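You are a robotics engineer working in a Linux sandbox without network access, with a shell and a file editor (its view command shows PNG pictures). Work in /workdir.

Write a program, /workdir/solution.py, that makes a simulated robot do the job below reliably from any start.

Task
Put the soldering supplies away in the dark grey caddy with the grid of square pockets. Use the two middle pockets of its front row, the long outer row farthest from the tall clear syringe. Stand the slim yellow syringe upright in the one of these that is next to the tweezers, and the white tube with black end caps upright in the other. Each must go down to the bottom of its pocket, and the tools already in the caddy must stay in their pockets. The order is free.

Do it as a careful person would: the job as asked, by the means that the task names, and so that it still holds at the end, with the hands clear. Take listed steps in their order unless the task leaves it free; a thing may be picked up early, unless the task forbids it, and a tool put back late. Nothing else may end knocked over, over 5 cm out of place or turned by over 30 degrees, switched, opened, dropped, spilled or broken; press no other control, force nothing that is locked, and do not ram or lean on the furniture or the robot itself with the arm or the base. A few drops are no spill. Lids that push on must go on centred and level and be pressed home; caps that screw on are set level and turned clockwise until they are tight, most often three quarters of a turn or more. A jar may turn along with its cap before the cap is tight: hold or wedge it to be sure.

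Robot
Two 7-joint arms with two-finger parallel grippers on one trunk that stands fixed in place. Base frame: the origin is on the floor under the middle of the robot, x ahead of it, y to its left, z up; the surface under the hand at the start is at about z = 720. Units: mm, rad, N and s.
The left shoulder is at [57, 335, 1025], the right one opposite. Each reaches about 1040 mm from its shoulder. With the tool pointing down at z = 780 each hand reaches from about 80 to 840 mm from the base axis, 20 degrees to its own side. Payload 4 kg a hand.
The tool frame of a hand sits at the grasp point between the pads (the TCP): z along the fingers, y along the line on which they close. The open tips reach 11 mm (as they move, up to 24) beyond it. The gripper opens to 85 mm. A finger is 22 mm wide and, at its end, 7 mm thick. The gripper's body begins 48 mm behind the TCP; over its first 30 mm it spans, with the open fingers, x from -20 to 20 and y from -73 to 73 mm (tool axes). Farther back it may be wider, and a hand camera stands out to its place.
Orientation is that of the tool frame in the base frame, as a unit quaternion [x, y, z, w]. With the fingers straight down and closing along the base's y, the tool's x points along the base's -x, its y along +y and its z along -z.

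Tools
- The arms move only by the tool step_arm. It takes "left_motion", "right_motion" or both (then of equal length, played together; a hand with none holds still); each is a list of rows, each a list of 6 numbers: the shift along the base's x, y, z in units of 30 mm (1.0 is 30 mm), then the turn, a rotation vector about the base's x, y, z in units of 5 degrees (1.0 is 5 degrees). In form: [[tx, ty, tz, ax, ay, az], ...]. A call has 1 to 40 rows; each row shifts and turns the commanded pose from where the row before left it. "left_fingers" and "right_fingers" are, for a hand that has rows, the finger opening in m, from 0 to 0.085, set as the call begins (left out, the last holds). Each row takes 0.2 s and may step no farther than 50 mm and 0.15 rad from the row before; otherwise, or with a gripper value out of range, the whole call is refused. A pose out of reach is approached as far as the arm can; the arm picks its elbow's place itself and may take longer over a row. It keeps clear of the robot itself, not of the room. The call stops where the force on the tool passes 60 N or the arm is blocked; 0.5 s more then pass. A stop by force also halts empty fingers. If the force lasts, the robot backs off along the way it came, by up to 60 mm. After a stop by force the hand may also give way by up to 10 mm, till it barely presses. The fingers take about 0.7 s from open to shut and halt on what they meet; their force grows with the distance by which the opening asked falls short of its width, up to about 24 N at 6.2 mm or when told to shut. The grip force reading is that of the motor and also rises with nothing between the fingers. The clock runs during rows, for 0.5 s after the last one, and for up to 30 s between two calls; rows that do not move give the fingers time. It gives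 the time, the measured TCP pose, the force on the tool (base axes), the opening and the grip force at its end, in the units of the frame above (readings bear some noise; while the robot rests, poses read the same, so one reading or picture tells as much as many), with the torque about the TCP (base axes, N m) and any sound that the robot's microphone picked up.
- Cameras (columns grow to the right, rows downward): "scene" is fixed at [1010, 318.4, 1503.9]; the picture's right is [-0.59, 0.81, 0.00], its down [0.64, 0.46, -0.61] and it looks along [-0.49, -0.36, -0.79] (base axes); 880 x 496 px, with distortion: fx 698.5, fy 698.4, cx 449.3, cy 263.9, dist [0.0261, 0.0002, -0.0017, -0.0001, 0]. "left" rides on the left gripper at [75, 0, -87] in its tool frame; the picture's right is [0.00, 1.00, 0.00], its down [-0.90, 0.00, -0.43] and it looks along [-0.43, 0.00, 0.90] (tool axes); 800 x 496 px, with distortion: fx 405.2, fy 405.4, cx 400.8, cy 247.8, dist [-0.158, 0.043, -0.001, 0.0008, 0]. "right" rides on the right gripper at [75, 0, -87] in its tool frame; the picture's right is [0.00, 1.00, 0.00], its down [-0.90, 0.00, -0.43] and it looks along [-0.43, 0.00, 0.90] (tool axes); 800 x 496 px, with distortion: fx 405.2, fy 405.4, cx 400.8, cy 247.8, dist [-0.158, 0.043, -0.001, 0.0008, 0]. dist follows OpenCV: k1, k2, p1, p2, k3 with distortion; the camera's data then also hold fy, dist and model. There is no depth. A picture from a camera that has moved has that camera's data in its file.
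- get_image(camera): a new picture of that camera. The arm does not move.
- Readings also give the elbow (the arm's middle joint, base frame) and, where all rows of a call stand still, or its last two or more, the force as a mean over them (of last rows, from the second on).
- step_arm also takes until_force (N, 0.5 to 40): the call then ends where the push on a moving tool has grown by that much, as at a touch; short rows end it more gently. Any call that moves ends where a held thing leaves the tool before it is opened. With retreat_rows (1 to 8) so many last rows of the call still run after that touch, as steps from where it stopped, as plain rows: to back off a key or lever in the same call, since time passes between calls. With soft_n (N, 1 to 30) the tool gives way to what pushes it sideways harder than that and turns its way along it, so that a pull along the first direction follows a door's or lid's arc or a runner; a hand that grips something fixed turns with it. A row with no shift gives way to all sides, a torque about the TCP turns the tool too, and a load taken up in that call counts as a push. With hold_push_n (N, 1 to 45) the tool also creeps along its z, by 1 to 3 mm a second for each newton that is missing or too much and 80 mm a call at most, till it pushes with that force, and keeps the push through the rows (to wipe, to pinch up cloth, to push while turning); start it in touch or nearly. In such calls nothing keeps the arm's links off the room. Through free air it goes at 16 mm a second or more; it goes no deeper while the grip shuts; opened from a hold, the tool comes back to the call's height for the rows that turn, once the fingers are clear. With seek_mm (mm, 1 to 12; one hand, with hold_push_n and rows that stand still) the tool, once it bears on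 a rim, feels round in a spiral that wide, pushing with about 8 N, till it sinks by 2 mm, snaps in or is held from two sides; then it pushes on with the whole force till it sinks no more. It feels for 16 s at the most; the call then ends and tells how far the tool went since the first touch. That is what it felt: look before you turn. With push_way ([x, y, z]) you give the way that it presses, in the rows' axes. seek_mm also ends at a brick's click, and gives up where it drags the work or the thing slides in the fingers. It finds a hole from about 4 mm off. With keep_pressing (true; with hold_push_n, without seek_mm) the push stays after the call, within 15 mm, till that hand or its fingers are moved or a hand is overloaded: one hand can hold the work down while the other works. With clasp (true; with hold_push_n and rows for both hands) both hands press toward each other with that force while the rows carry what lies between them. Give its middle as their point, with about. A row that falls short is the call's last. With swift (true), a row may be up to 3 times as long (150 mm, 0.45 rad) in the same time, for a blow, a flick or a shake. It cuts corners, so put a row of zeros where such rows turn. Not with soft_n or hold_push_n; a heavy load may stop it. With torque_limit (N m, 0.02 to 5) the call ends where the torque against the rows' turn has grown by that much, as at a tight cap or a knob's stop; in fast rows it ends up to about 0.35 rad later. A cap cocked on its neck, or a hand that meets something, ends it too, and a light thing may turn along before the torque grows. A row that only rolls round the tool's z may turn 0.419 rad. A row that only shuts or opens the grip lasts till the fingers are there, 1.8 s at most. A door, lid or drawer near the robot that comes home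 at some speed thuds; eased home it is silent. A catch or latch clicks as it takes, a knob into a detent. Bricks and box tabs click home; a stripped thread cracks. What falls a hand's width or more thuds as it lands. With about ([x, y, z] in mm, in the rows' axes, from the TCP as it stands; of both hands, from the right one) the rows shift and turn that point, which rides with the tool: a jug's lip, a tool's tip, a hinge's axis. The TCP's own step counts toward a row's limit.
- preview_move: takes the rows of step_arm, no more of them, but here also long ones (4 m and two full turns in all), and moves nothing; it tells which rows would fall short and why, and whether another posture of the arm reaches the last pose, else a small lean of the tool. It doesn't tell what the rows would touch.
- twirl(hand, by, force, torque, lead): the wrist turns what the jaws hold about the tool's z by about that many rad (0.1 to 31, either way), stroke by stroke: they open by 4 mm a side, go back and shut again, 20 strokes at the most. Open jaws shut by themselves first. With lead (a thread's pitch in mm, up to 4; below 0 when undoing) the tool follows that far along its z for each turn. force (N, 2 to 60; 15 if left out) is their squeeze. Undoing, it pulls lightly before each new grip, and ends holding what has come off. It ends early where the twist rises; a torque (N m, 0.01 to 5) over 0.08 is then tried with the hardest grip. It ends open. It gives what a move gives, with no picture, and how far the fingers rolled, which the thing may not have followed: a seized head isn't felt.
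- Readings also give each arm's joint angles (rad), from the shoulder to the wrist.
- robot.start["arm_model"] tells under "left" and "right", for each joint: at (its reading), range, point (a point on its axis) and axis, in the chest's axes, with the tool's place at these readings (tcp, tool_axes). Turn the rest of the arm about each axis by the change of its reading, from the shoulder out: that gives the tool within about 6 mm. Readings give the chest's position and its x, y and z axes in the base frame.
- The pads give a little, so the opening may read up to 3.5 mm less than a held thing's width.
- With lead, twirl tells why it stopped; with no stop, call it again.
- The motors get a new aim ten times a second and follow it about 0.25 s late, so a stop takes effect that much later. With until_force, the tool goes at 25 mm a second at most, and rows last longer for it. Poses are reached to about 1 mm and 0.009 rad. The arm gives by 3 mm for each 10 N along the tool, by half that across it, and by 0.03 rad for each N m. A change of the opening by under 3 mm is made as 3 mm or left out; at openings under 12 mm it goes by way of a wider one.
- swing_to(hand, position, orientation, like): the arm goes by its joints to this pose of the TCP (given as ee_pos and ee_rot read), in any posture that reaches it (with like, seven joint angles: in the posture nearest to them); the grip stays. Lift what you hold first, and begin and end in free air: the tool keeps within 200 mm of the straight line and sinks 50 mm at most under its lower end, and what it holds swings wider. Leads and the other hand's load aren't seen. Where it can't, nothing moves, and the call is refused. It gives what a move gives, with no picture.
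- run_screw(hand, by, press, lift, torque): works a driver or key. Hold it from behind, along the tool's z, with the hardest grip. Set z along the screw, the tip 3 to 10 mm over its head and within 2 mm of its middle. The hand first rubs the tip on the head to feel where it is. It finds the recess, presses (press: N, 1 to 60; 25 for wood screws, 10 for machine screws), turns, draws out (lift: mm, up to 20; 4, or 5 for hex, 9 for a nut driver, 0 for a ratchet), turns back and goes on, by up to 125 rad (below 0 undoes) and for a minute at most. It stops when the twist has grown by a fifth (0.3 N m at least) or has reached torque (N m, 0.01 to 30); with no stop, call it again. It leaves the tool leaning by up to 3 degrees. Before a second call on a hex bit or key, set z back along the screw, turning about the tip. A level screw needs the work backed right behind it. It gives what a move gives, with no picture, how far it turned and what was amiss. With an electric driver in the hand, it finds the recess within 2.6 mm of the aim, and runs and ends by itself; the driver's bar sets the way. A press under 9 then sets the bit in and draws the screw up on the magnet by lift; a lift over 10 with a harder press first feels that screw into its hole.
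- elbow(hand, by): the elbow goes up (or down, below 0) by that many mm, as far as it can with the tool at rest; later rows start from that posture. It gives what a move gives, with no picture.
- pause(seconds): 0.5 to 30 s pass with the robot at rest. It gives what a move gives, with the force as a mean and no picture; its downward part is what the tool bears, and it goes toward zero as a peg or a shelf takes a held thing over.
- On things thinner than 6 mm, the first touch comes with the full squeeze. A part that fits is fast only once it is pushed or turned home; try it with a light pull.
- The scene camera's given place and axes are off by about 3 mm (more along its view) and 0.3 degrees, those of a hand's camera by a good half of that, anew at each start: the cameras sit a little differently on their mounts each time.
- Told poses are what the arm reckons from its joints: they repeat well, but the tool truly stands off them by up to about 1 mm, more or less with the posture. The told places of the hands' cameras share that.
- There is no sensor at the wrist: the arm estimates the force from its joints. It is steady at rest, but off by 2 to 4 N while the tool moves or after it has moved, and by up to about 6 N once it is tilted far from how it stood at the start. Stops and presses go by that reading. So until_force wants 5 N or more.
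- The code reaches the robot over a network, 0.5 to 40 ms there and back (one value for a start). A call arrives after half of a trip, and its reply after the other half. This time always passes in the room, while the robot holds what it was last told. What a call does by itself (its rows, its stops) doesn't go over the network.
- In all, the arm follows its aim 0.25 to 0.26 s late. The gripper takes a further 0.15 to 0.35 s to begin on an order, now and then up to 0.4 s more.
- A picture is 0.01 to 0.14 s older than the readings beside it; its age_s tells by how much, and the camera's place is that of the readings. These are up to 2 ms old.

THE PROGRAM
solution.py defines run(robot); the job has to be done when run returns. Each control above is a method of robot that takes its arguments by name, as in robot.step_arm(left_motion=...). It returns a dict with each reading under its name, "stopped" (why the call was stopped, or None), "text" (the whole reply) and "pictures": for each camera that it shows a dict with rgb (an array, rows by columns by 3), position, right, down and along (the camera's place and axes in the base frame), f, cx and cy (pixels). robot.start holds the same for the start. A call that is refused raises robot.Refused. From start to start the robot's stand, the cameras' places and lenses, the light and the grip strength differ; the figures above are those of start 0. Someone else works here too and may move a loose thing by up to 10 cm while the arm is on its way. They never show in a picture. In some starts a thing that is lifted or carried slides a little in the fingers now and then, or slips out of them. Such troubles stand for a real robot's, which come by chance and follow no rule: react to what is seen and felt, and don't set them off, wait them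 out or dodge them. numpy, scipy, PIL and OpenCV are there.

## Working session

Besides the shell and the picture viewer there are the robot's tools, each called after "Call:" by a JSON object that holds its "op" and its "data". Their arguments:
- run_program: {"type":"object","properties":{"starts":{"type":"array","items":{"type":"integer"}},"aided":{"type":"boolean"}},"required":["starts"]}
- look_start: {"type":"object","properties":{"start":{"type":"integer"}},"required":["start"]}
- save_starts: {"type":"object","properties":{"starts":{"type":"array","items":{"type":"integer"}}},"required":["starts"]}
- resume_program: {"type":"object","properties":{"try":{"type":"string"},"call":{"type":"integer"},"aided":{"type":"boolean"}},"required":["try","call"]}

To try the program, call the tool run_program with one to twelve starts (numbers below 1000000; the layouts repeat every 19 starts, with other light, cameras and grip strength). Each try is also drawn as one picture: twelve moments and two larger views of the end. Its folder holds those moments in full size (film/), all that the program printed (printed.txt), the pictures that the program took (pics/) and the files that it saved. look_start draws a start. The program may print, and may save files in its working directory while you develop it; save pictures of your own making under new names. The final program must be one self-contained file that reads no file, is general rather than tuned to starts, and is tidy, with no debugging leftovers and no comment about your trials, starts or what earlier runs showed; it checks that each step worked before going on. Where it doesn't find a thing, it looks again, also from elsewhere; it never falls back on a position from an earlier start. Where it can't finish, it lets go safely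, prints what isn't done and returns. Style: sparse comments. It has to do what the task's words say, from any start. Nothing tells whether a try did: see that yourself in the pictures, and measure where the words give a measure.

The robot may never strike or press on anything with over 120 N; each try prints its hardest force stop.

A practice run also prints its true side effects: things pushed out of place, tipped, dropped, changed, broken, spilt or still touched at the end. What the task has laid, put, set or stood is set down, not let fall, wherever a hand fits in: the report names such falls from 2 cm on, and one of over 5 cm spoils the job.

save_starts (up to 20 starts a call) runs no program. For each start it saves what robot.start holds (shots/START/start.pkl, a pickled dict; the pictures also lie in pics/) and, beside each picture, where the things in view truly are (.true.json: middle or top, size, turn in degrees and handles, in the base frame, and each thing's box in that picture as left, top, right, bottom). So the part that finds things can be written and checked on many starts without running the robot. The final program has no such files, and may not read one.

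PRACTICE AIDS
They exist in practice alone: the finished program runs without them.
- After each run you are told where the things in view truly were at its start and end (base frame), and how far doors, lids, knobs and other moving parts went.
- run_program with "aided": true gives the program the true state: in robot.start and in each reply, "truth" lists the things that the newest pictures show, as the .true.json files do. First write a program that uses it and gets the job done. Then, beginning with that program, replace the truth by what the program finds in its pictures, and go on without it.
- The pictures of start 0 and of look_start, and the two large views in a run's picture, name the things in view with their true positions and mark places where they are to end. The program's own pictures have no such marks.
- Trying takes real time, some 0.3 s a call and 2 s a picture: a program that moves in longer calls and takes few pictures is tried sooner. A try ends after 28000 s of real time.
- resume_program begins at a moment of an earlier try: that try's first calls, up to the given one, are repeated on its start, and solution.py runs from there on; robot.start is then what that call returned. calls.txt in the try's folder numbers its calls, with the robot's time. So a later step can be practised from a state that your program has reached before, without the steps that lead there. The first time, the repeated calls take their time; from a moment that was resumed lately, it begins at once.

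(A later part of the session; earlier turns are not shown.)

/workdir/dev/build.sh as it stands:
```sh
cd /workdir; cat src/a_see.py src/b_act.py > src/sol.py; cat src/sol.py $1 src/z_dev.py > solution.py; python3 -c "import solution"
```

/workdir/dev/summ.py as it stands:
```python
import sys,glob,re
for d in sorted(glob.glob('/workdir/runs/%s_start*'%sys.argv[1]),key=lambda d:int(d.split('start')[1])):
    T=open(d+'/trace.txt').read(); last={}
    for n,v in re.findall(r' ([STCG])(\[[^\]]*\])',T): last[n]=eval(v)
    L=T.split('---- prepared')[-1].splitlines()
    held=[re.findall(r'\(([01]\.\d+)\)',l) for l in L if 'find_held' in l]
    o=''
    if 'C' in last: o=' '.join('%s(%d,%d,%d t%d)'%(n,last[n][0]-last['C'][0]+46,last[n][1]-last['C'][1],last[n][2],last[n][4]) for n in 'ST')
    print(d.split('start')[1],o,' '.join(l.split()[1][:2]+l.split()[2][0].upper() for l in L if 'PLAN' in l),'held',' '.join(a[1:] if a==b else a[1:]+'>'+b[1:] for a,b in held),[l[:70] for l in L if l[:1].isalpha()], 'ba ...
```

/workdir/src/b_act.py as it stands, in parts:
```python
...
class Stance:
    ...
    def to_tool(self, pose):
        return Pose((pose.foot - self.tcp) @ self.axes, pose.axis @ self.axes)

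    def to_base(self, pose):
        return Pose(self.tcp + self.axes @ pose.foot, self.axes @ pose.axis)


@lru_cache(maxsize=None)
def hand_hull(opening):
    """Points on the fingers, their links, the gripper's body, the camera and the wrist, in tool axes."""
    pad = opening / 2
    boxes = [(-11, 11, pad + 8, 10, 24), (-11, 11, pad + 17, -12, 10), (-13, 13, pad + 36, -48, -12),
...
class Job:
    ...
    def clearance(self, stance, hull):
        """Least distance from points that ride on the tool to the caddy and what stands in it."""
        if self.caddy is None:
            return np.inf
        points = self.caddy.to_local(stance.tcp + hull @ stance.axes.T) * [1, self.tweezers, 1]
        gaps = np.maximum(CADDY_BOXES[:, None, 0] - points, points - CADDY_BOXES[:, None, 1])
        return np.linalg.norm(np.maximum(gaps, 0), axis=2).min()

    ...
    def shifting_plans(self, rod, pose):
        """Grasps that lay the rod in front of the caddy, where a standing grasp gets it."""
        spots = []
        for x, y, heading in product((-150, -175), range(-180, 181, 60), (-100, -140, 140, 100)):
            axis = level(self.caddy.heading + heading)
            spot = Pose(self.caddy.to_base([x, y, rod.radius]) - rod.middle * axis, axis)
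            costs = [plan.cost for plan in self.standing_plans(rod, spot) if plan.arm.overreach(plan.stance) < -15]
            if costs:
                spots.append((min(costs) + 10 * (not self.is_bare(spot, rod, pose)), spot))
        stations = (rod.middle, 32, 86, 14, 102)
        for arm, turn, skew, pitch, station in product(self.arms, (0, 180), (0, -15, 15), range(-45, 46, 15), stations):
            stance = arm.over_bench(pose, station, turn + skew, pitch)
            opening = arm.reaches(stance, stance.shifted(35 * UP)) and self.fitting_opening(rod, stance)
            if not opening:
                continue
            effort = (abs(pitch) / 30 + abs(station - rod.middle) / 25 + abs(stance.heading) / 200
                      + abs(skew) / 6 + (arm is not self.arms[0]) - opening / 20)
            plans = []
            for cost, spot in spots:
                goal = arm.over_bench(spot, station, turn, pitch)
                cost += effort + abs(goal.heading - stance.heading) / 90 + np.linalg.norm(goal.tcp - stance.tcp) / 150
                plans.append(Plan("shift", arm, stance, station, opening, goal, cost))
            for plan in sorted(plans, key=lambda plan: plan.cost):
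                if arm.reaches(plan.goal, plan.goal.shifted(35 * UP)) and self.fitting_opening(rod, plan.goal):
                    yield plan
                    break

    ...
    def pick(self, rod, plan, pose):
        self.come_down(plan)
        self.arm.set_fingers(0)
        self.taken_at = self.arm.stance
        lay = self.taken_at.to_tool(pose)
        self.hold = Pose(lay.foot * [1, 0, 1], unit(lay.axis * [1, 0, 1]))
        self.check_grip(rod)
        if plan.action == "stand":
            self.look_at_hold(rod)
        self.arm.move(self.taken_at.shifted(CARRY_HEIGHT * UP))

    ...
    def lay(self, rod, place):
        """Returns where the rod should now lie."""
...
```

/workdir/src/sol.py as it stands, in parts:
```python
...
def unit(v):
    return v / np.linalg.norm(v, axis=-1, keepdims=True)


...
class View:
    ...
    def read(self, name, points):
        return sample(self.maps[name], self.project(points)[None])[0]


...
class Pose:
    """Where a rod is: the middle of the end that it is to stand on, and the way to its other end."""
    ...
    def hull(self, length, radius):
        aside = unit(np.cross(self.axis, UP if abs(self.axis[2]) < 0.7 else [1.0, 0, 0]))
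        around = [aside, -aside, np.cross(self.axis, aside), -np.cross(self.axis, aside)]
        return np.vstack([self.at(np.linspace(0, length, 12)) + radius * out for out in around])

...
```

Call:
{"op": "run_program", "data": {"starts": [1,4,5,6,7,8,9,10], "aided": true}}

```text
start 1: the program ran to its end; ended at 177 s after 105 calls; force stops 0; side effects: none; picture: runs/016_start1/film.png
truly, at the start (base frame, mm): flux syringe middle [610.0, 124.0, 727.0], turned 0.0 degrees; solder wire tube middle [721.0, -198.0, 733.0], turned 52.0 degrees; ceramic tweezers middle [731.0, 105.0, 790.0], turned -135.0 degrees; solder wire middle [700.0, -387.0, 725.0]; straight tweezers middle [761.0, 74.0, 795.0], turned -136.0 degrees; glass dispenser dish middle [835.0, -335.0, 841.0], slid to -0.0 (shut 0.0, open 6.0); glass dispenser pump cap middle [835.0, -335.0, 817.0], turned -110.0 degrees; straight tweezers middle [729.0, 134.0, 782.0], turned -135.0 degrees; steel probe middle [790.0, 71.0, 789.0], turned -135.0 degrees; tweezer caddy middle [770.0, 50.0, 770.0], turned -90.0 degrees; straight tweezers middle [761.0, 136.0, 795.0], turned -136.0 degrees; steel pick middle [758.0, 101.0, 782.0], turned -135.0 degrees; glass alcohol dispenser middle [835.0, -335.0, 771.0], turned -110.0 degrees; large syringe middle [826.0, 75.0, 837.0], turned -136.0 degrees; straight tweezers middle [789.0, 102.0, 794.0], turned -136.0 degrees; lint-free wipe middle [806.0, 301.0, 791.0], its own corners [[750.0, 366.0, 791.0], [754.0, 231.0, 791.0], [862.0, 235.0, 791.0], [858.0, 370.0, 791.0]], 100% lying open
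truly, at the end (base frame, mm): flux syringe middle [723.0, 69.0, 800.0], turned 28.0 degrees; tweezer caddy first pocket top [724.0, 65.0, 724.0], turned -90.0 degrees; solder wire tube middle [723.0, 34.0, 786.0], turned 75.0 degrees; tweezer caddy second pocket top [724.0, 34.0, 724.0], turned -90.0 degrees; ceramic tweezers middle [731.0, 105.0, 790.0], turned -135.0 degrees; straight tweezers middle [761.0, 74.0, 795.0], turned -136.0 degrees; straight tweezers middle [729.0, 134.0, 782.0], turned -135.0 degrees; steel pick middle [758.0, 101.0, 782.0], turned -135.0 degrees; straight tweezers middle [761.0, 136.0, 795.0], turned -136.0 degrees; solder wire middle [738.0, -57.0, 778.0]; straight tweezers middle [789.0, 102.0, 794.0], turned -136.0 degrees; steel probe middle [790.0, 71.0, 789.0], turned -135.0 degrees; coated tweezers middle [790.0, 134.0, 798.0], turned -136.0 degrees; large syringe middle [826.0, 75.0, 837.0], turned -135.0 degrees; tweezer caddy middle [770.0, 50.0, 770.0], turned -90.0 degrees; coated tweezers middle [823.0, 133.0, 806.0], turned -135.0 degrees
truly, parts that move: glass dispenser dish slides from 0 (shut) to 6 (open) mm: -0 at the start, -0 to -0 on the way, -0 at the end; zoom ring turns from 0 (shut) to 120 (open) degrees: 0 at the start, 0 to 0 on the way, 0 at the end; video microscope slides from -20 (shut) to 20 (open) mm: -0 at the start, -0 to -0 on the way, -0 at the end; microscope head arm turns from -35 (shut) to 35 (open) degrees: -0 at the start, -0 to -0 on the way, -0 at the end; microscope boom link turns from -18 (shut) to 4 (open) degrees: -0 at the start, -0 to -0 on the way, -0 at the end; elbow lock knob turns from 0 (shut) to 180 (open) degrees: 0 at the start, 0 to 0 on the way, 0 at the end; microscope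 elbow turns from -40 (shut) to 6 (open) degrees: 0 at the start, 0 to 0 on the way, 0 at the end; microscope boom turns from -4 (shut) to 18 (open) degrees: 0 at the start, 0 to 0 on the way, 0 at the end

start 4: the program ran to its end; ended at 143 s after 81 calls; force stops 0; side effects: none; picture: runs/016_start4/film.png
truly, at the start (base frame, mm): flux syringe middle [610.0, 124.0, 727.0], turned 0.0 degrees; tweezer caddy first pocket top [724.0, 65.0, 724.0], turned -90.0 degrees; solder wire tube middle [721.0, -198.0, 733.0], turned 52.0 degrees; ceramic tweezers middle [731.0, 105.0, 790.0], turned -135.0 degrees; straight tweezers middle [729.0, 134.0, 782.0], turned -135.0 degrees; straight tweezers middle [761.0, 136.0, 795.0], turned -136.0 degrees; steel pick middle [758.0, 101.0, 782.0], turned -135.0 degrees; straight tweezers middle [761.0, 74.0, 795.0], turned -136.0 degrees; coated tweezers middle [790.0, 134.0, 798.0], turned -136.0 degrees; lint-free wipe middle [806.0, 301.0, 791.0], its own corners [[750.0, 366.0, 791.0], [754.0, 231.0, 791.0], [862.0, 235.0, 791.0], [858.0, 370.0, 791.0]], 100% lying open; solder wire middle [700.0, -387.0, 725.0]; straight tweezers middle [789.0, 102.0, 794.0], turned -136.0 degrees; sealed wipe pack middle [804.0, 303.0, 774.0], turned -90.0 degrees; glass dispenser dish middle [835.0, -335.0, 841.0], slid to -0.0 (shut 0.0, open 6.0); coated tweezers middle [823.0, 133.0, 806.0], turned -135.0 degrees; glass dispenser pump cap middle [835.0, -335.0, 817.0], turned -110.0 degrees
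truly, at the end (base frame, mm): flux syringe middle [723.0, 68.0, 800.0], turned 65.0 degrees; tweezer caddy first pocket top [724.0, 65.0, 724.0], turned -90.0 degrees; solder wire tube middle [724.0, 35.0, 786.0], turned 102.0 degrees; tweezer caddy second pocket top [724.0, 34.0, 724.0], turned -90.0 degrees; ceramic tweezers middle [731.0, 105.0, 790.0], turned -136.0 degrees; straight tweezers middle [761.0, 74.0, 795.0], turned -136.0 degrees; straight tweezers middle [729.0, 134.0, 782.0], turned -135.0 degrees; steel pick middle [758.0, 101.0, 782.0], turned -135.0 degrees; straight tweezers middle [761.0, 136.0, 795.0], turned -136.0 degrees; solder wire middle [736.0, -56.0, 779.0]; straight tweezers middle [789.0, 102.0, 794.0], turned -136.0 degrees; steel probe middle [790.0, 71.0, 789.0], turned -135.0 degrees; coated tweezers middle [790.0, 134.0, 798.0], turned -136.0 degrees; large syringe middle [826.0, 75.0, 837.0], turned -136.0 degrees; tweezer caddy middle [770.0, 50.0, 770.0], turned -90.0 degrees; coated tweezers middle [823.0, 133.0, 806.0], turned -135.0 degrees
truly, parts that move: glass dispenser dish slides from 0 (shut) to 6 (open) mm: -0 at the start, -0 to -0 on the way, -0 at the end; video microscope slides from -20 (shut) to 20 (open) mm: -0 at the start, -0 to -0 on the way, -0 at the end; microscope head arm turns from -35 (shut) to 35 (open) degrees: -0 at the start, -0 to -0 on the way, -0 at the end; microscope boom link turns from -18 (shut) to 4 (open) degrees: -0 at the start, -0 to -0 on the way, -0 at the end; elbow lock knob turns from 0 (shut) to 180 (open) degrees: 0 at the start, 0 to 0 on the way, 0 at the end; microscope elbow turns from -40 (shut) to 6 (open) degrees: 0 at the start, 0 to 0 on the way, 0 at the end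; microscope boom turns from -4 (shut) to 18 (open) degrees: 0 at the start, 0 to 0 on the way, 0 at the end

start 5: the program ran to its end; ended at 175 s after 94 calls; force stops 0; side effects: none; picture: runs/016_start5/film.png
truly, at the start (base frame, mm): flux syringe middle [660.0, 124.0, 727.0], turned 0.0 degrees; tweezer caddy first pocket top [774.0, 65.0, 724.0], turned -90.0 degrees; solder wire tube middle [771.0, -198.0, 733.0], turned 52.0 degrees; ceramic tweezers middle [781.0, 105.0, 790.0], turned -135.0 degrees; straight tweezers middle [779.0, 134.0, 782.0], turned -135.0 degrees; straight tweezers middle [811.0, 136.0, 795.0], turned -136.0 degrees; steel pick middle [808.0, 101.0, 782.0], turned -135.0 degrees; straight tweezers middle [811.0, 74.0, 795.0], turned -136.0 degrees; coated tweezers middle [840.0, 134.0, 798.0], turned -136.0 degrees; lint-free wipe middle [856.0, 301.0, 791.0], its own corners [[800.0, 367.0, 791.0], [804.0, 232.0, 791.0], [912.0, 235.0, 791.0], [908.0, 370.0, 791.0]], 100% lying open; straight tweezers middle [839.0, 102.0, 794.0], turned -136.0 degrees; solder wire middle [750.0, -387.0, 725.0]; sealed wipe pack middle [854.0, 303.0, 774.0], turned -90.0 degrees; coated tweezers middle [873.0, 134.0, 806.0], turned -135.0 degrees; steel probe middle [840.0, 71.0, 789.0], turned -135.0 degrees; glass dispenser dish middle [885.0, -335.0, 841.0], slid to -0.0 (shut 0.0, open 6.0)
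truly, at the end (base frame, mm): flux syringe middle [773.0, 69.0, 800.0], turned 111.0 degrees; tweezer caddy first pocket top [774.0, 66.0, 724.0], turned -90.0 degrees; solder wire tube middle [773.0, 34.0, 786.0], turned 74.0 degrees; tweezer caddy second pocket top [774.0, 35.0, 724.0], turned -90.0 degrees; ceramic tweezers middle [781.0, 105.0, 790.0], turned -136.0 degrees; straight tweezers middle [811.0, 74.0, 795.0], turned -136.0 degrees; straight tweezers middle [779.0, 134.0, 782.0], turned -135.0 degrees; solder wire middle [735.0, -66.0, 761.0]; steel pick middle [808.0, 101.0, 782.0], turned -135.0 degrees; straight tweezers middle [811.0, 136.0, 795.0], turned -136.0 degrees; straight tweezers middle [839.0, 102.0, 794.0], turned -136.0 degrees; steel probe middle [840.0, 71.0, 789.0], turned -135.0 degrees; coated tweezers middle [840.0, 134.0, 798.0], turned -136.0 degrees; large syringe middle [876.0, 75.0, 837.0], turned -136.0 degrees; tweezer caddy middle [820.0, 50.0, 770.0], turned -90.0 degrees; coated tweezers middle [872.0, 134.0, 806.0], turned -135.0 degrees
truly, parts that move: glass dispenser dish slides from 0 (shut) to 6 (open) mm: -0 at the start, -0 to -0 on the way, -0 at the end; elbow lock knob turns from 0 (shut) to 180 (open) degrees: 0 at the start, 0 to 0 on the way, 0 at the end; microscope elbow turns from -40 (shut) to 6 (open) degrees: 0 at the start, 0 to 0 on the way, 0 at the end; zoom ring turns from 0 (shut) to 120 (open) degrees: 0 at the start, 0 to 0 on the way, 0 at the end; video microscope slides from -20 (shut) to 20 (open) mm: -0 at the start, -0 to -0 on the way, -0 at the end; focus knob turns from -180 (shut) to 180 (open) degrees: -0.3 at the start, -0.3 to -0.3 on the way, -0.3 at the end; microscope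 head arm turns from -35 (shut) to 35 (open) degrees: -0 at the start, -0 to -0 on the way, -0 at the end

start 6: the program ran to its end; ended at 178 s after 103 calls; force stops 0; side effects: none; picture: runs/016_start6/film.png
truly, at the start (base frame, mm): flux syringe middle [660.0, 174.0, 727.0], turned 0.0 degrees; tweezer caddy first pocket top [774.0, 115.0, 724.0], turned -90.0 degrees; solder wire tube middle [771.0, -148.0, 733.0], turned 52.0 degrees; tweezer caddy second pocket top [774.0, 84.0, 724.0], turned -90.0 degrees; ceramic tweezers middle [781.0, 155.0, 790.0], turned -135.0 degrees; straight tweezers middle [779.0, 184.0, 782.0], turned -135.0 degrees; straight tweezers middle [811.0, 186.0, 795.0], turned -136.0 degrees; straight tweezers middle [811.0, 124.0, 795.0], turned -136.0 degrees; steel pick middle [808.0, 151.0, 782.0], turned -135.0 degrees; coated tweezers middle [840.0, 184.0, 798.0], turned -136.0 degrees; straight tweezers middle [839.0, 152.0, 794.0], turned -136.0 degrees; steel probe middle [840.0, 121.0, 789.0], turned -135.0 degrees; solder wire middle [750.0, -337.0, 725.0]; coated tweezers middle [873.0, 183.0, 806.0], turned -135.0 degrees; large syringe middle [876.0, 125.0, 837.0], turned -136.0 degrees; glass dispenser dish middle [885.0, -285.0, 841.0], slid to -0.0 (shut 0.0, open 6.0)
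truly, at the end (base frame, mm): flux syringe middle [784.0, 118.0, 800.0], turned -150.0 degrees; tweezer caddy first pocket top [785.0, 113.0, 724.0], turned -88.0 degrees; solder wire tube middle [787.0, 83.0, 786.0], turned 48.0 degrees; tweezer caddy second pocket top [786.0, 82.0, 724.0], turned -88.0 degrees; ceramic tweezers middle [791.0, 153.0, 790.0], turned -134.0 degrees; solder wire middle [702.0, 47.0, 763.0]; straight tweezers middle [822.0, 123.0, 795.0], turned -135.0 degrees; straight tweezers middle [789.0, 182.0, 782.0], turned -134.0 degrees; steel pick middle [819.0, 150.0, 782.0], turned -134.0 degrees; straight tweezers middle [821.0, 185.0, 795.0], turned -134.0 degrees; straight tweezers middle [850.0, 152.0, 794.0], turned -134.0 degrees; steel probe middle [851.0, 121.0, 789.0], turned -134.0 degrees; coated tweezers middle [850.0, 184.0, 798.0], turned -134.0 degrees; large syringe middle [888.0, 126.0, 837.0], turned -134.0 degrees; tweezer caddy middle [832.0, 99.0, 770.0], turned -88.0 degrees; coated tweezers middle [882.0, 184.0, 806.0], turned -133.0 degrees
truly, parts that move: glass dispenser dish slides from 0 (shut) to 6 (open) mm: -0 at the start, -0 to -0 on the way, -0 at the end; elbow lock knob turns from 0 (shut) to 180 (open) degrees: 0 at the start, 0 to 0 on the way, 0 at the end; microscope boom turns from -4 (shut) to 18 (open) degrees: 0 at the start, 0 to 0 on the way, 0 at the end; zoom ring turns from 0 (shut) to 120 (open) degrees: 0 at the start, 0 to 0 on the way, 0 at the end; video microscope slides from -20 (shut) to 20 (open) mm: -0 at the start, -0 to -0 on the way, -0 at the end; microscope head arm turns from -35 (shut) to 35 (open) degrees: -0 at the start, -0 to -0 on the way, -0 at the end

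start 7: the program ran to its end; ended at 157 s after 93 calls; force stops 0; side effects: none; picture: runs/016_start7/film.png
truly, at the start (base frame, mm): flux syringe middle [610.0, 124.0, 727.0], turned 0.0 degrees; tweezer caddy first pocket top [724.0, 65.0, 724.0], turned -90.0 degrees; solder wire tube middle [721.0, -198.0, 733.0], turned 52.0 degrees; tweezer caddy second pocket top [724.0, 34.0, 724.0], turned -90.0 degrees; ceramic tweezers middle [731.0, 105.0, 790.0], turned -135.0 degrees; straight tweezers middle [729.0, 134.0, 782.0], turned -135.0 degrees; straight tweezers middle [761.0, 136.0, 795.0], turned -136.0 degrees; coated tweezers middle [790.0, 134.0, 798.0], turned -136.0 degrees; lint-free wipe middle [806.0, 301.0, 791.0], its own corners [[750.0, 366.0, 791.0], [754.0, 231.0, 791.0], [862.0, 235.0, 791.0], [858.0, 370.0, 791.0]], 100% lying open; steel pick middle [758.0, 101.0, 782.0], turned -135.0 degrees; straight tweezers middle [761.0, 74.0, 795.0], turned -136.0 degrees; sealed wipe pack middle [804.0, 303.0, 774.0], turned -90.0 degrees; straight tweezers middle [789.0, 102.0, 794.0], turned -136.0 degrees; coated tweezers middle [823.0, 133.0, 806.0], turned -135.0 degrees; sealed wipe pack middle [804.0, 304.0, 741.0], turned -90.0 degrees; steel probe middle [790.0, 71.0, 789.0], turned -135.0 degrees
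truly, at the end (base frame, mm): flux syringe middle [723.0, 66.0, 800.0], turned 62.0 degrees; tweezer caddy first pocket top [724.0, 65.0, 724.0], turned -90.0 degrees; solder wire tube middle [724.0, 34.0, 786.0], turned 75.0 degrees; tweezer caddy second pocket top [724.0, 34.0, 724.0], turned -90.0 degrees; ceramic tweezers middle [731.0, 105.0, 790.0], turned -136.0 degrees; straight tweezers middle [761.0, 74.0, 795.0], turned -136.0 degrees; straight tweezers middle [729.0, 134.0, 782.0], turned -135.0 degrees; steel pick middle [758.0, 101.0, 782.0], turned -135.0 degrees; straight tweezers middle [761.0, 136.0, 795.0], turned -136.0 degrees; solder wire middle [697.0, -95.0, 772.0]; straight tweezers middle [789.0, 102.0, 794.0], turned -136.0 degrees; steel probe middle [790.0, 71.0, 789.0], turned -135.0 degrees; coated tweezers middle [790.0, 134.0, 798.0], turned -136.0 degrees; large syringe middle [826.0, 75.0, 837.0], turned -136.0 degrees; tweezer caddy middle [770.0, 50.0, 770.0], turned -90.0 degrees; coated tweezers middle [823.0, 133.0, 806.0], turned -135.0 degrees
truly, parts that move: glass dispenser dish slides from 0 (shut) to 6 (open) mm: -0 at the start, -0 to -0 on the way, -0 at the end; video microscope slides from -20 (shut) to 20 (open) mm: -0 at the start, -0 to -0 on the way, -0 at the end; focus knob turns from -180 (shut) to 180 (open) degrees: -0.3 at the start, -0.3 to -0.3 on the way, -0.3 at the end; microscope head arm turns from -35 (shut) to 35 (open) degrees: -0 at the start, -0 to -0 on the way, -0 at the end; head lock knob turns from 0 (shut) to 180 (open) degrees: 0 at the start, 0 to 0 on the way, 0 at the end; elbow lock knob turns from 0 (shut) to 180 (open) degrees: 0 at the start, 0 to 0 on the way, 0 at the end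; microscope elbow turns from -40 (shut) to 6 (open) degrees: 0 at the start, 0 to 0 on the way, 0 at the end; microscope boom turns from -4 (shut) to 18 (open) degrees: 0 at the start, 0 to 0 on the way, 0 at the end

start 8: the program ran to its end; ended at 166 s after 94 calls; force stops 0; side effects: none; picture: runs/016_start8/film.png
truly, at the start (base frame, mm): flux syringe middle [660.0, 124.0, 727.0], turned 0.0 degrees; tweezer caddy first pocket top [774.0, 65.0, 724.0], turned -90.0 degrees; solder wire tube middle [771.0, -198.0, 733.0], turned 52.0 degrees; tweezer caddy second pocket top [774.0, 34.0, 724.0], turned -90.0 degrees; ceramic tweezers middle [781.0, 105.0, 790.0], turned -135.0 degrees; straight tweezers middle [779.0, 134.0, 782.0], turned -135.0 degrees; straight tweezers middle [811.0, 136.0, 795.0], turned -136.0 degrees; straight tweezers middle [811.0, 74.0, 795.0], turned -136.0 degrees; steel pick middle [808.0, 101.0, 782.0], turned -135.0 degrees; solder wire middle [750.0, -387.0, 725.0]; coated tweezers middle [840.0, 134.0, 798.0], turned -136.0 degrees; straight tweezers middle [839.0, 102.0, 794.0], turned -136.0 degrees; glass dispenser dish middle [885.0, -335.0, 841.0], slid to -0.0 (shut 0.0, open 6.0); coated tweezers middle [873.0, 134.0, 806.0], turned -135.0 degrees; steel probe middle [840.0, 71.0, 789.0], turned -135.0 degrees; lint-free wipe middle [856.0, 301.0, 791.0], its own corners [[800.0, 367.0, 791.0], [804.0, 232.0, 791.0], [912.0, 235.0, 791.0], [908.0, 370.0, 791.0]], 100% lying open
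truly, at the end (base frame, mm): flux syringe middle [773.0, 69.0, 800.0], turned 62.0 degrees; tweezer caddy first pocket top [774.0, 66.0, 724.0], turned -90.0 degrees; solder wire tube middle [772.0, 35.0, 786.0], turned 75.0 degrees; tweezer caddy second pocket top [774.0, 35.0, 724.0], turned -90.0 degrees; ceramic tweezers middle [781.0, 105.0, 790.0], turned -136.0 degrees; straight tweezers middle [811.0, 74.0, 795.0], turned -136.0 degrees; straight tweezers middle [779.0, 134.0, 782.0], turned -135.0 degrees; solder wire middle [734.0, -67.0, 763.0]; steel pick middle [808.0, 101.0, 782.0], turned -135.0 degrees; straight tweezers middle [811.0, 136.0, 795.0], turned -136.0 degrees; straight tweezers middle [839.0, 102.0, 794.0], turned -136.0 degrees; steel probe middle [840.0, 71.0, 789.0], turned -135.0 degrees; coated tweezers middle [840.0, 134.0, 798.0], turned -136.0 degrees; large syringe middle [876.0, 75.0, 837.0], turned -136.0 degrees; tweezer caddy middle [820.0, 50.0, 770.0], turned -90.0 degrees; coated tweezers middle [872.0, 134.0, 806.0], turned -135.0 degrees
truly, parts that move: glass dispenser dish slides from 0 (shut) to 6 (open) mm: -0 at the start, -0 to -0 on the way, -0 at the end; microscope elbow turns from -40 (shut) to 6 (open) degrees: 0 at the start, 0 to 0 on the way, 0 at the end; elbow lock knob turns from 0 (shut) to 180 (open) degrees: 0 at the start, 0 to 0 on the way, 0 at the end

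start 9: the program ran to its end; ended at 6 s after 5 calls; force stops 0; side effects: none; picture: runs/016_start9/film.png
truly, at the start (base frame, mm): flux syringe middle [660.0, 174.0, 727.0], turned 0.0 degrees; tweezer caddy first pocket top [774.0, 115.0, 724.0], turned -90.0 degrees; solder wire tube middle [771.0, -148.0, 733.0], turned 52.0 degrees; tweezer caddy second pocket top [774.0, 84.0, 724.0], turned -90.0 degrees; ceramic tweezers middle [781.0, 155.0, 790.0], turned -135.0 degrees; straight tweezers middle [779.0, 184.0, 782.0], turned -135.0 degrees; straight tweezers middle [811.0, 186.0, 795.0], turned -136.0 degrees; steel pick middle [808.0, 151.0, 782.0], turned -135.0 degrees; straight tweezers middle [811.0, 124.0, 795.0], turned -136.0 degrees; coated tweezers middle [840.0, 184.0, 798.0], turned -136.0 degrees; straight tweezers middle [839.0, 152.0, 794.0], turned -136.0 degrees; coated tweezers middle [873.0, 183.0, 806.0], turned -135.0 degrees; steel probe middle [840.0, 121.0, 789.0], turned -135.0 degrees; lint-free wipe middle [856.0, 351.0, 791.0], its own corners [[800.0, 416.0, 791.0], [804.0, 281.0, 791.0], [912.0, 285.0, 791.0], [908.0, 420.0, 791.0]], 100% lying open; large syringe middle [876.0, 125.0, 837.0], turned -136.0 degrees; sealed wipe pack middle [854.0, 353.0, 774.0], turned -90.0 degrees
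truly, at the end (base frame, mm): flux syringe middle [660.0, 174.0, 727.0], turned 0.0 degrees; tweezer caddy first pocket top [774.0, 115.0, 724.0], turned -90.0 degrees; solder wire tube middle [771.0, -148.0, 733.0], turned 52.0 degrees; tweezer caddy second pocket top [774.0, 84.0, 724.0], turned -90.0 degrees; ceramic tweezers middle [781.0, 155.0, 790.0], turned -135.0 degrees; straight tweezers middle [811.0, 124.0, 795.0], turned -136.0 degrees; steel probe middle [840.0, 121.0, 789.0], turned -135.0 degrees; steel pick middle [808.0, 151.0, 782.0], turned -135.0 degrees; large syringe middle [876.0, 125.0, 837.0], turned -136.0 degrees; straight tweezers middle [779.0, 184.0, 782.0], turned -135.0 degrees; tweezer caddy middle [820.0, 100.0, 770.0], turned -90.0 degrees; straight tweezers middle [839.0, 152.0, 794.0], turned -136.0 degrees; straight tweezers middle [811.0, 186.0, 795.0], turned -136.0 degrees; coated tweezers middle [840.0, 184.0, 798.0], turned -136.0 degrees; coated tweezers middle [873.0, 183.0, 806.0], turned -135.0 degrees; glass dispenser dish middle [885.0, -285.0, 841.0], slid to -0.0 (shut 0.0, open 6.0)
truly, parts that move: glass dispenser dish slides from 0 (shut) to 6 (open) mm: -0 at the start, -0 to -0 on the way, -0 at the end
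CRASH Traceback (most recent call last):

start 10: the program ran to its end; ended at 152 s after 92 calls; force stops 0; side effects: none; picture: runs/016_start10/film.png
truly, at the start (base frame, mm): flux syringe middle [610.0, 124.0, 727.0], turned 0.0 degrees; tweezer caddy first pocket top [724.0, 65.0, 724.0], turned -90.0 degrees; solder wire tube middle [721.0, -198.0, 733.0], turned 52.0 degrees; tweezer caddy second pocket top [724.0, 34.0, 724.0], turned -90.0 degrees; ceramic tweezers middle [731.0, 105.0, 790.0], turned -135.0 degrees; straight tweezers middle [729.0, 134.0, 782.0], turned -135.0 degrees; straight tweezers middle [761.0, 136.0, 795.0], turned -136.0 degrees; coated tweezers middle [790.0, 134.0, 798.0], turned -136.0 degrees; steel pick middle [758.0, 101.0, 782.0], turned -135.0 degrees; straight tweezers middle [761.0, 74.0, 795.0], turned -136.0 degrees; straight tweezers middle [789.0, 102.0, 794.0], turned -136.0 degrees; lint-free wipe middle [806.0, 301.0, 791.0], its own corners [[750.0, 367.0, 791.0], [754.0, 232.0, 791.0], [862.0, 235.0, 791.0], [858.0, 370.0, 791.0]], 100% lying open; coated tweezers middle [823.0, 134.0, 806.0], turned -135.0 degrees; sealed wipe pack middle [804.0, 303.0, 774.0], turned -90.0 degrees; large syringe middle [826.0, 75.0, 837.0], turned -135.0 degrees; sealed wipe pack middle [804.0, 304.0, 741.0], turned -90.0 degrees
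truly, at the end (base frame, mm): flux syringe middle [723.0, 69.0, 800.0], turned 66.0 degrees; tweezer caddy first pocket top [724.0, 66.0, 724.0], turned -90.0 degrees; solder wire tube middle [724.0, 35.0, 786.0], turned 74.0 degrees; tweezer caddy second pocket top [724.0, 35.0, 724.0], turned -90.0 degrees; ceramic tweezers middle [731.0, 105.0, 790.0], turned -136.0 degrees; straight tweezers middle [761.0, 74.0, 795.0], turned -136.0 degrees; straight tweezers middle [729.0, 134.0, 782.0], turned -135.0 degrees; steel pick middle [758.0, 101.0, 782.0], turned -135.0 degrees; straight tweezers middle [761.0, 136.0, 795.0], turned -136.0 degrees; solder wire middle [740.0, -57.0, 779.0]; straight tweezers middle [789.0, 102.0, 794.0], turned -136.0 degrees; steel probe middle [790.0, 71.0, 789.0], turned -135.0 degrees; coated tweezers middle [790.0, 134.0, 798.0], turned -136.0 degrees; large syringe middle [826.0, 75.0, 837.0], turned -136.0 degrees; tweezer caddy middle [770.0, 50.0, 770.0], turned -90.0 degrees; coated tweezers middle [822.0, 134.0, 806.0], turned -135.0 degrees
truly, parts that move: glass dispenser dish slides from 0 (shut) to 6 (open) mm: -0 at the start, -0 to -0 on the way, -0 at the end; zoom ring turns from 0 (shut) to 120 (open) degrees: 0 at the start, 0 to 0 on the way, 0 at the end; video microscope slides from -20 (shut) to 20 (open) mm: -0 at the start, -0 to -0 on the way, -0 at the end; focus knob turns from -180 (shut) to 180 (open) degrees: -0.3 at the start, -0.3 to -0.3 on the way, -0.3 at the end; microscope head arm turns from -35 (shut) to 35 (open) degrees: -0 at the start, -0 to -0 on the way, -0 at the end; ring light knob turns from 0 (shut) to 270 (open) degrees: 180 at the start, 180 to 180 on the way, 180 at the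 end; voltage knob turns from 0 (shut) to 270 (open) degrees: 0 at the start, 0 to 0 on the way, 0 at the end; elbow lock knob turns from 0 (shut) to 180 (open) degrees: 0 at the start, 0 to 0 on the way, 0 at the end
```

```bash
cd /workdir && python3 dev/summ.py 016
```

```text
1  puR puR stR shR stR held .0 .81>.98 .95 .98 .9 .93 [] badprev 0
4 S(-1,18,800 t0) T(0,-15,786 t180) stL shR stR held .0 .99 .98 .95 .95 .92 [] badprev 0
5 S(-1,19,800 t0) T(-1,-16,786 t180) shL stR stR held .98 .98 .97 .99 .92 .95 [] badprev 0
6 S(-2,19,800 t0) T(1,-16,786 t180) stR shR stR shR stL held .0 .97 .98 .97 .96 .98 [] badprev 0
7 S(-1,16,800 t0) T(0,-16,786 t180) stR shR stR held .0 .0 .0 .97 .98 .97 [] badprev 0
8 S(-1,19,800 t0) T(-2,-15,786 t180) shL stR stR held .0 .96 .95 .99 .94 .97 [] badprev 0Traceback (most recent call last):
  File "/workdir/dev/summ.py", line 8, in <module>
    if 'C' in last: o=' '.join('%s(%d,%d,%d t%d)'%(n,last[n][0]-last['C'][0]+46,last[n][1]-last['C'][1],last[n][2],last[n][4]) for n in 'ST')
                      ~~~~~~~~^^^^^^^^^^^^^^^^^^^^^^^^^^^^^^^^^^^^^^^^^^^^^^^^^^^^^^^^^^^^^^^^^^^^^^^^^^^^^^^^^^^^^^^^^^^^^^^^^^^^^^^^^^^^^^^
  File "/workdir/dev/summ.py", line 8, in <genexpr>
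    if 'C' in last: o=' '.join('%s(%d,%d,%d t%d)'%(n,last[n][0]-last['C'][0]+46,last[n][1]-last['C'][1],last[n][2],last[n][4]) for n in 'ST')
                                                     ~~~~^^^
KeyError: 'S'
```

```bash
cd /workdir && tail -8 runs/016_start9/trace.txt | cut -c1-150; echo; grep -n "C\[\|prepared\|PLAN" runs/016_start6/trace.txt | cut -c1-200; sed -i "s/for n in 'ST')/for n in 'ST' if n in last)/" dev/summ.py; python3 dev/summ.py 016 | tail -1; sed -n '/prepared/,$p' runs/016_start1/trace.txt | grep "S\[\|PLAN" | head -12 | cut -c1-150
```

```text
  File "solution.py", line 845, in close_in
    plan = self.choose_plan(rod, pose)
  File "solution.py", line 1092, in _choose
    p = _cp(self, rod, pose); print('   PLAN', p.action, p.arm.side, p.stance.tcp.round(), round(p.stance.heading), p.stance.pitch, p.station, p.openi
  File "solution.py", line 838, in choose_plan
    raise Setback("no hand can get at it")
<run_path>.Setback: no hand can get at it


2:4.2 r n8 [599.7, 40.4, 955.5] h0 p35 w85.3 f[-2, 0, 1]  C[820, 100, 770, -90, 0] 
10:   PLAN shift right [ 771. -147.  746.] -217 -15 61.5 44.0 -> [680.  40. 746.] -90 3.0
31:---- prepared [('T', (-140, -60), 90, 50)]
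40:   PLAN stand right [659. 144. 745.] -90 -45 106.0 36.0 -> [766. 119. 812.] 0 1.0
52:   PLAN shift right [681. 113. 747.] -83 -30 59.0 36.0 -> [670. 101. 747.] -100 1.0
68:   PLAN stand right [662.  54. 745.] -100 -45 106.0 36.0 -> [766. 119. 812.] 0 1.1
101:   PLAN shift right [729.  -8. 746.] -105 -15 14 44.0 -> [679.  -7. 746.] -80 5.9
110:135.4 r n2 [731.6, -8.5, 746.4] h-105 p-15 w21.6 f[0, -2, 0]  S[787, 117, 800, -150, 3] T[743, 37, 731, 166, 90] C[832, 99, 770, -88, 0] 
118:   PLAN stand left [663.  84. 745.] 100 -45 106.0 44.0 -> [766.  85. 812.] 0 2.1
10 S(-1,19,800 t0) T(0,-15,786 t180) shL stR shR stR held .0 .99 .98 .97 .9 .95 [] badprev 0
   PLAN push right [680. 151. 748.] 0 20 0 0 -> [680.  61. 748.] 0 2.5
70.5 r n31 [680.6, 59.5, 748.4] h0 p20 w0.0 f[0, 1, 1]  S[682, -22, 727, -11, 90] 
   PLAN push right [683.  72. 748.] 0 12 0 0 -> [683. -18. 748.] 0 4.2
88.8 r n31 [683.6, -18.4, 748.2] h0 p12 w0.0 f[-1, 3, -1]  S[680, -99, 727, -15, 90] 
   PLAN stand right [ 672. -127.  745.] -105 -45 106.0 36.0 -> [715.  69. 814.] 0 1.2
105.1 r n2 [671.7, -128.9, 774.0] h-105 p-45 w13.6 f[0, 1, 3]  S[680, -100, 755, -16, 89] 
110.2 r n23 [619.1, 69.6, 914.8] h0 p45 w13.6 f[-1, 2, 0]  S[639, 70, 885, 29, 4] 
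112.3 r n4 [704.8, 67.0, 914.5] h0 p42 w13.6 f[1, 1, 0]  S[724, 67, 883, 28, 1] 
119.2 r n34 [705.0, 69.0, 831.2] h0 p42 w13.6 f[1, 1, 1] TOUCH S[723, 69, 800, 28, 0] 
   PLAN shift right [ 722. -198.  744.] -37 0 61.5 44.0 -> [ 620. -129.  744.] -100 0.6
   PLAN stand right [ 612. -173.  745.] -100 -45 106.0 44.0 -> [715.  35. 814.] 0 1.1
```

```bash
cd /workdir && python3 - <<'EOF'
s=open('src/b_act.py').read()
s=s.replace('''        lay = self.taken_at.to_tool(pose)
        self.hold = Pose(lay.foot * [1, 0, 1], unit(lay.axis * [1, 0, 1]))
''','''        self.hold = self.taken_at.gripped(pose)
''')
s=s.replace('''    def to_base(self, pose):
        return Pose(self.tcp + self.axes @ pose.foot, self.axes @ pose.axis)
''','''    def to_base(self, pose):
        return Pose(self.tcp + self.axes @ pose.foot, self.axes @ pose.axis)

    def gripped(self, pose):
        """A rod's pose in tool axes once the closing fingers have centred it."""
        loose = self.to_tool(pose)
        return Pose(loose.foot * [1, 0, 1], unit(loose.axis * [1, 0, 1]))
''')
s=s.replace('''            if not opening:
                continue
''','''            if not opening or skew and self.clearance(stance, stance.gripped(pose).hull(rod.length, rod.radius)) < 3:
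                continue
''')
open('src/b_act.py','w').write(s)
EOF
sh dev/build.sh
```

```text
(no output)
```

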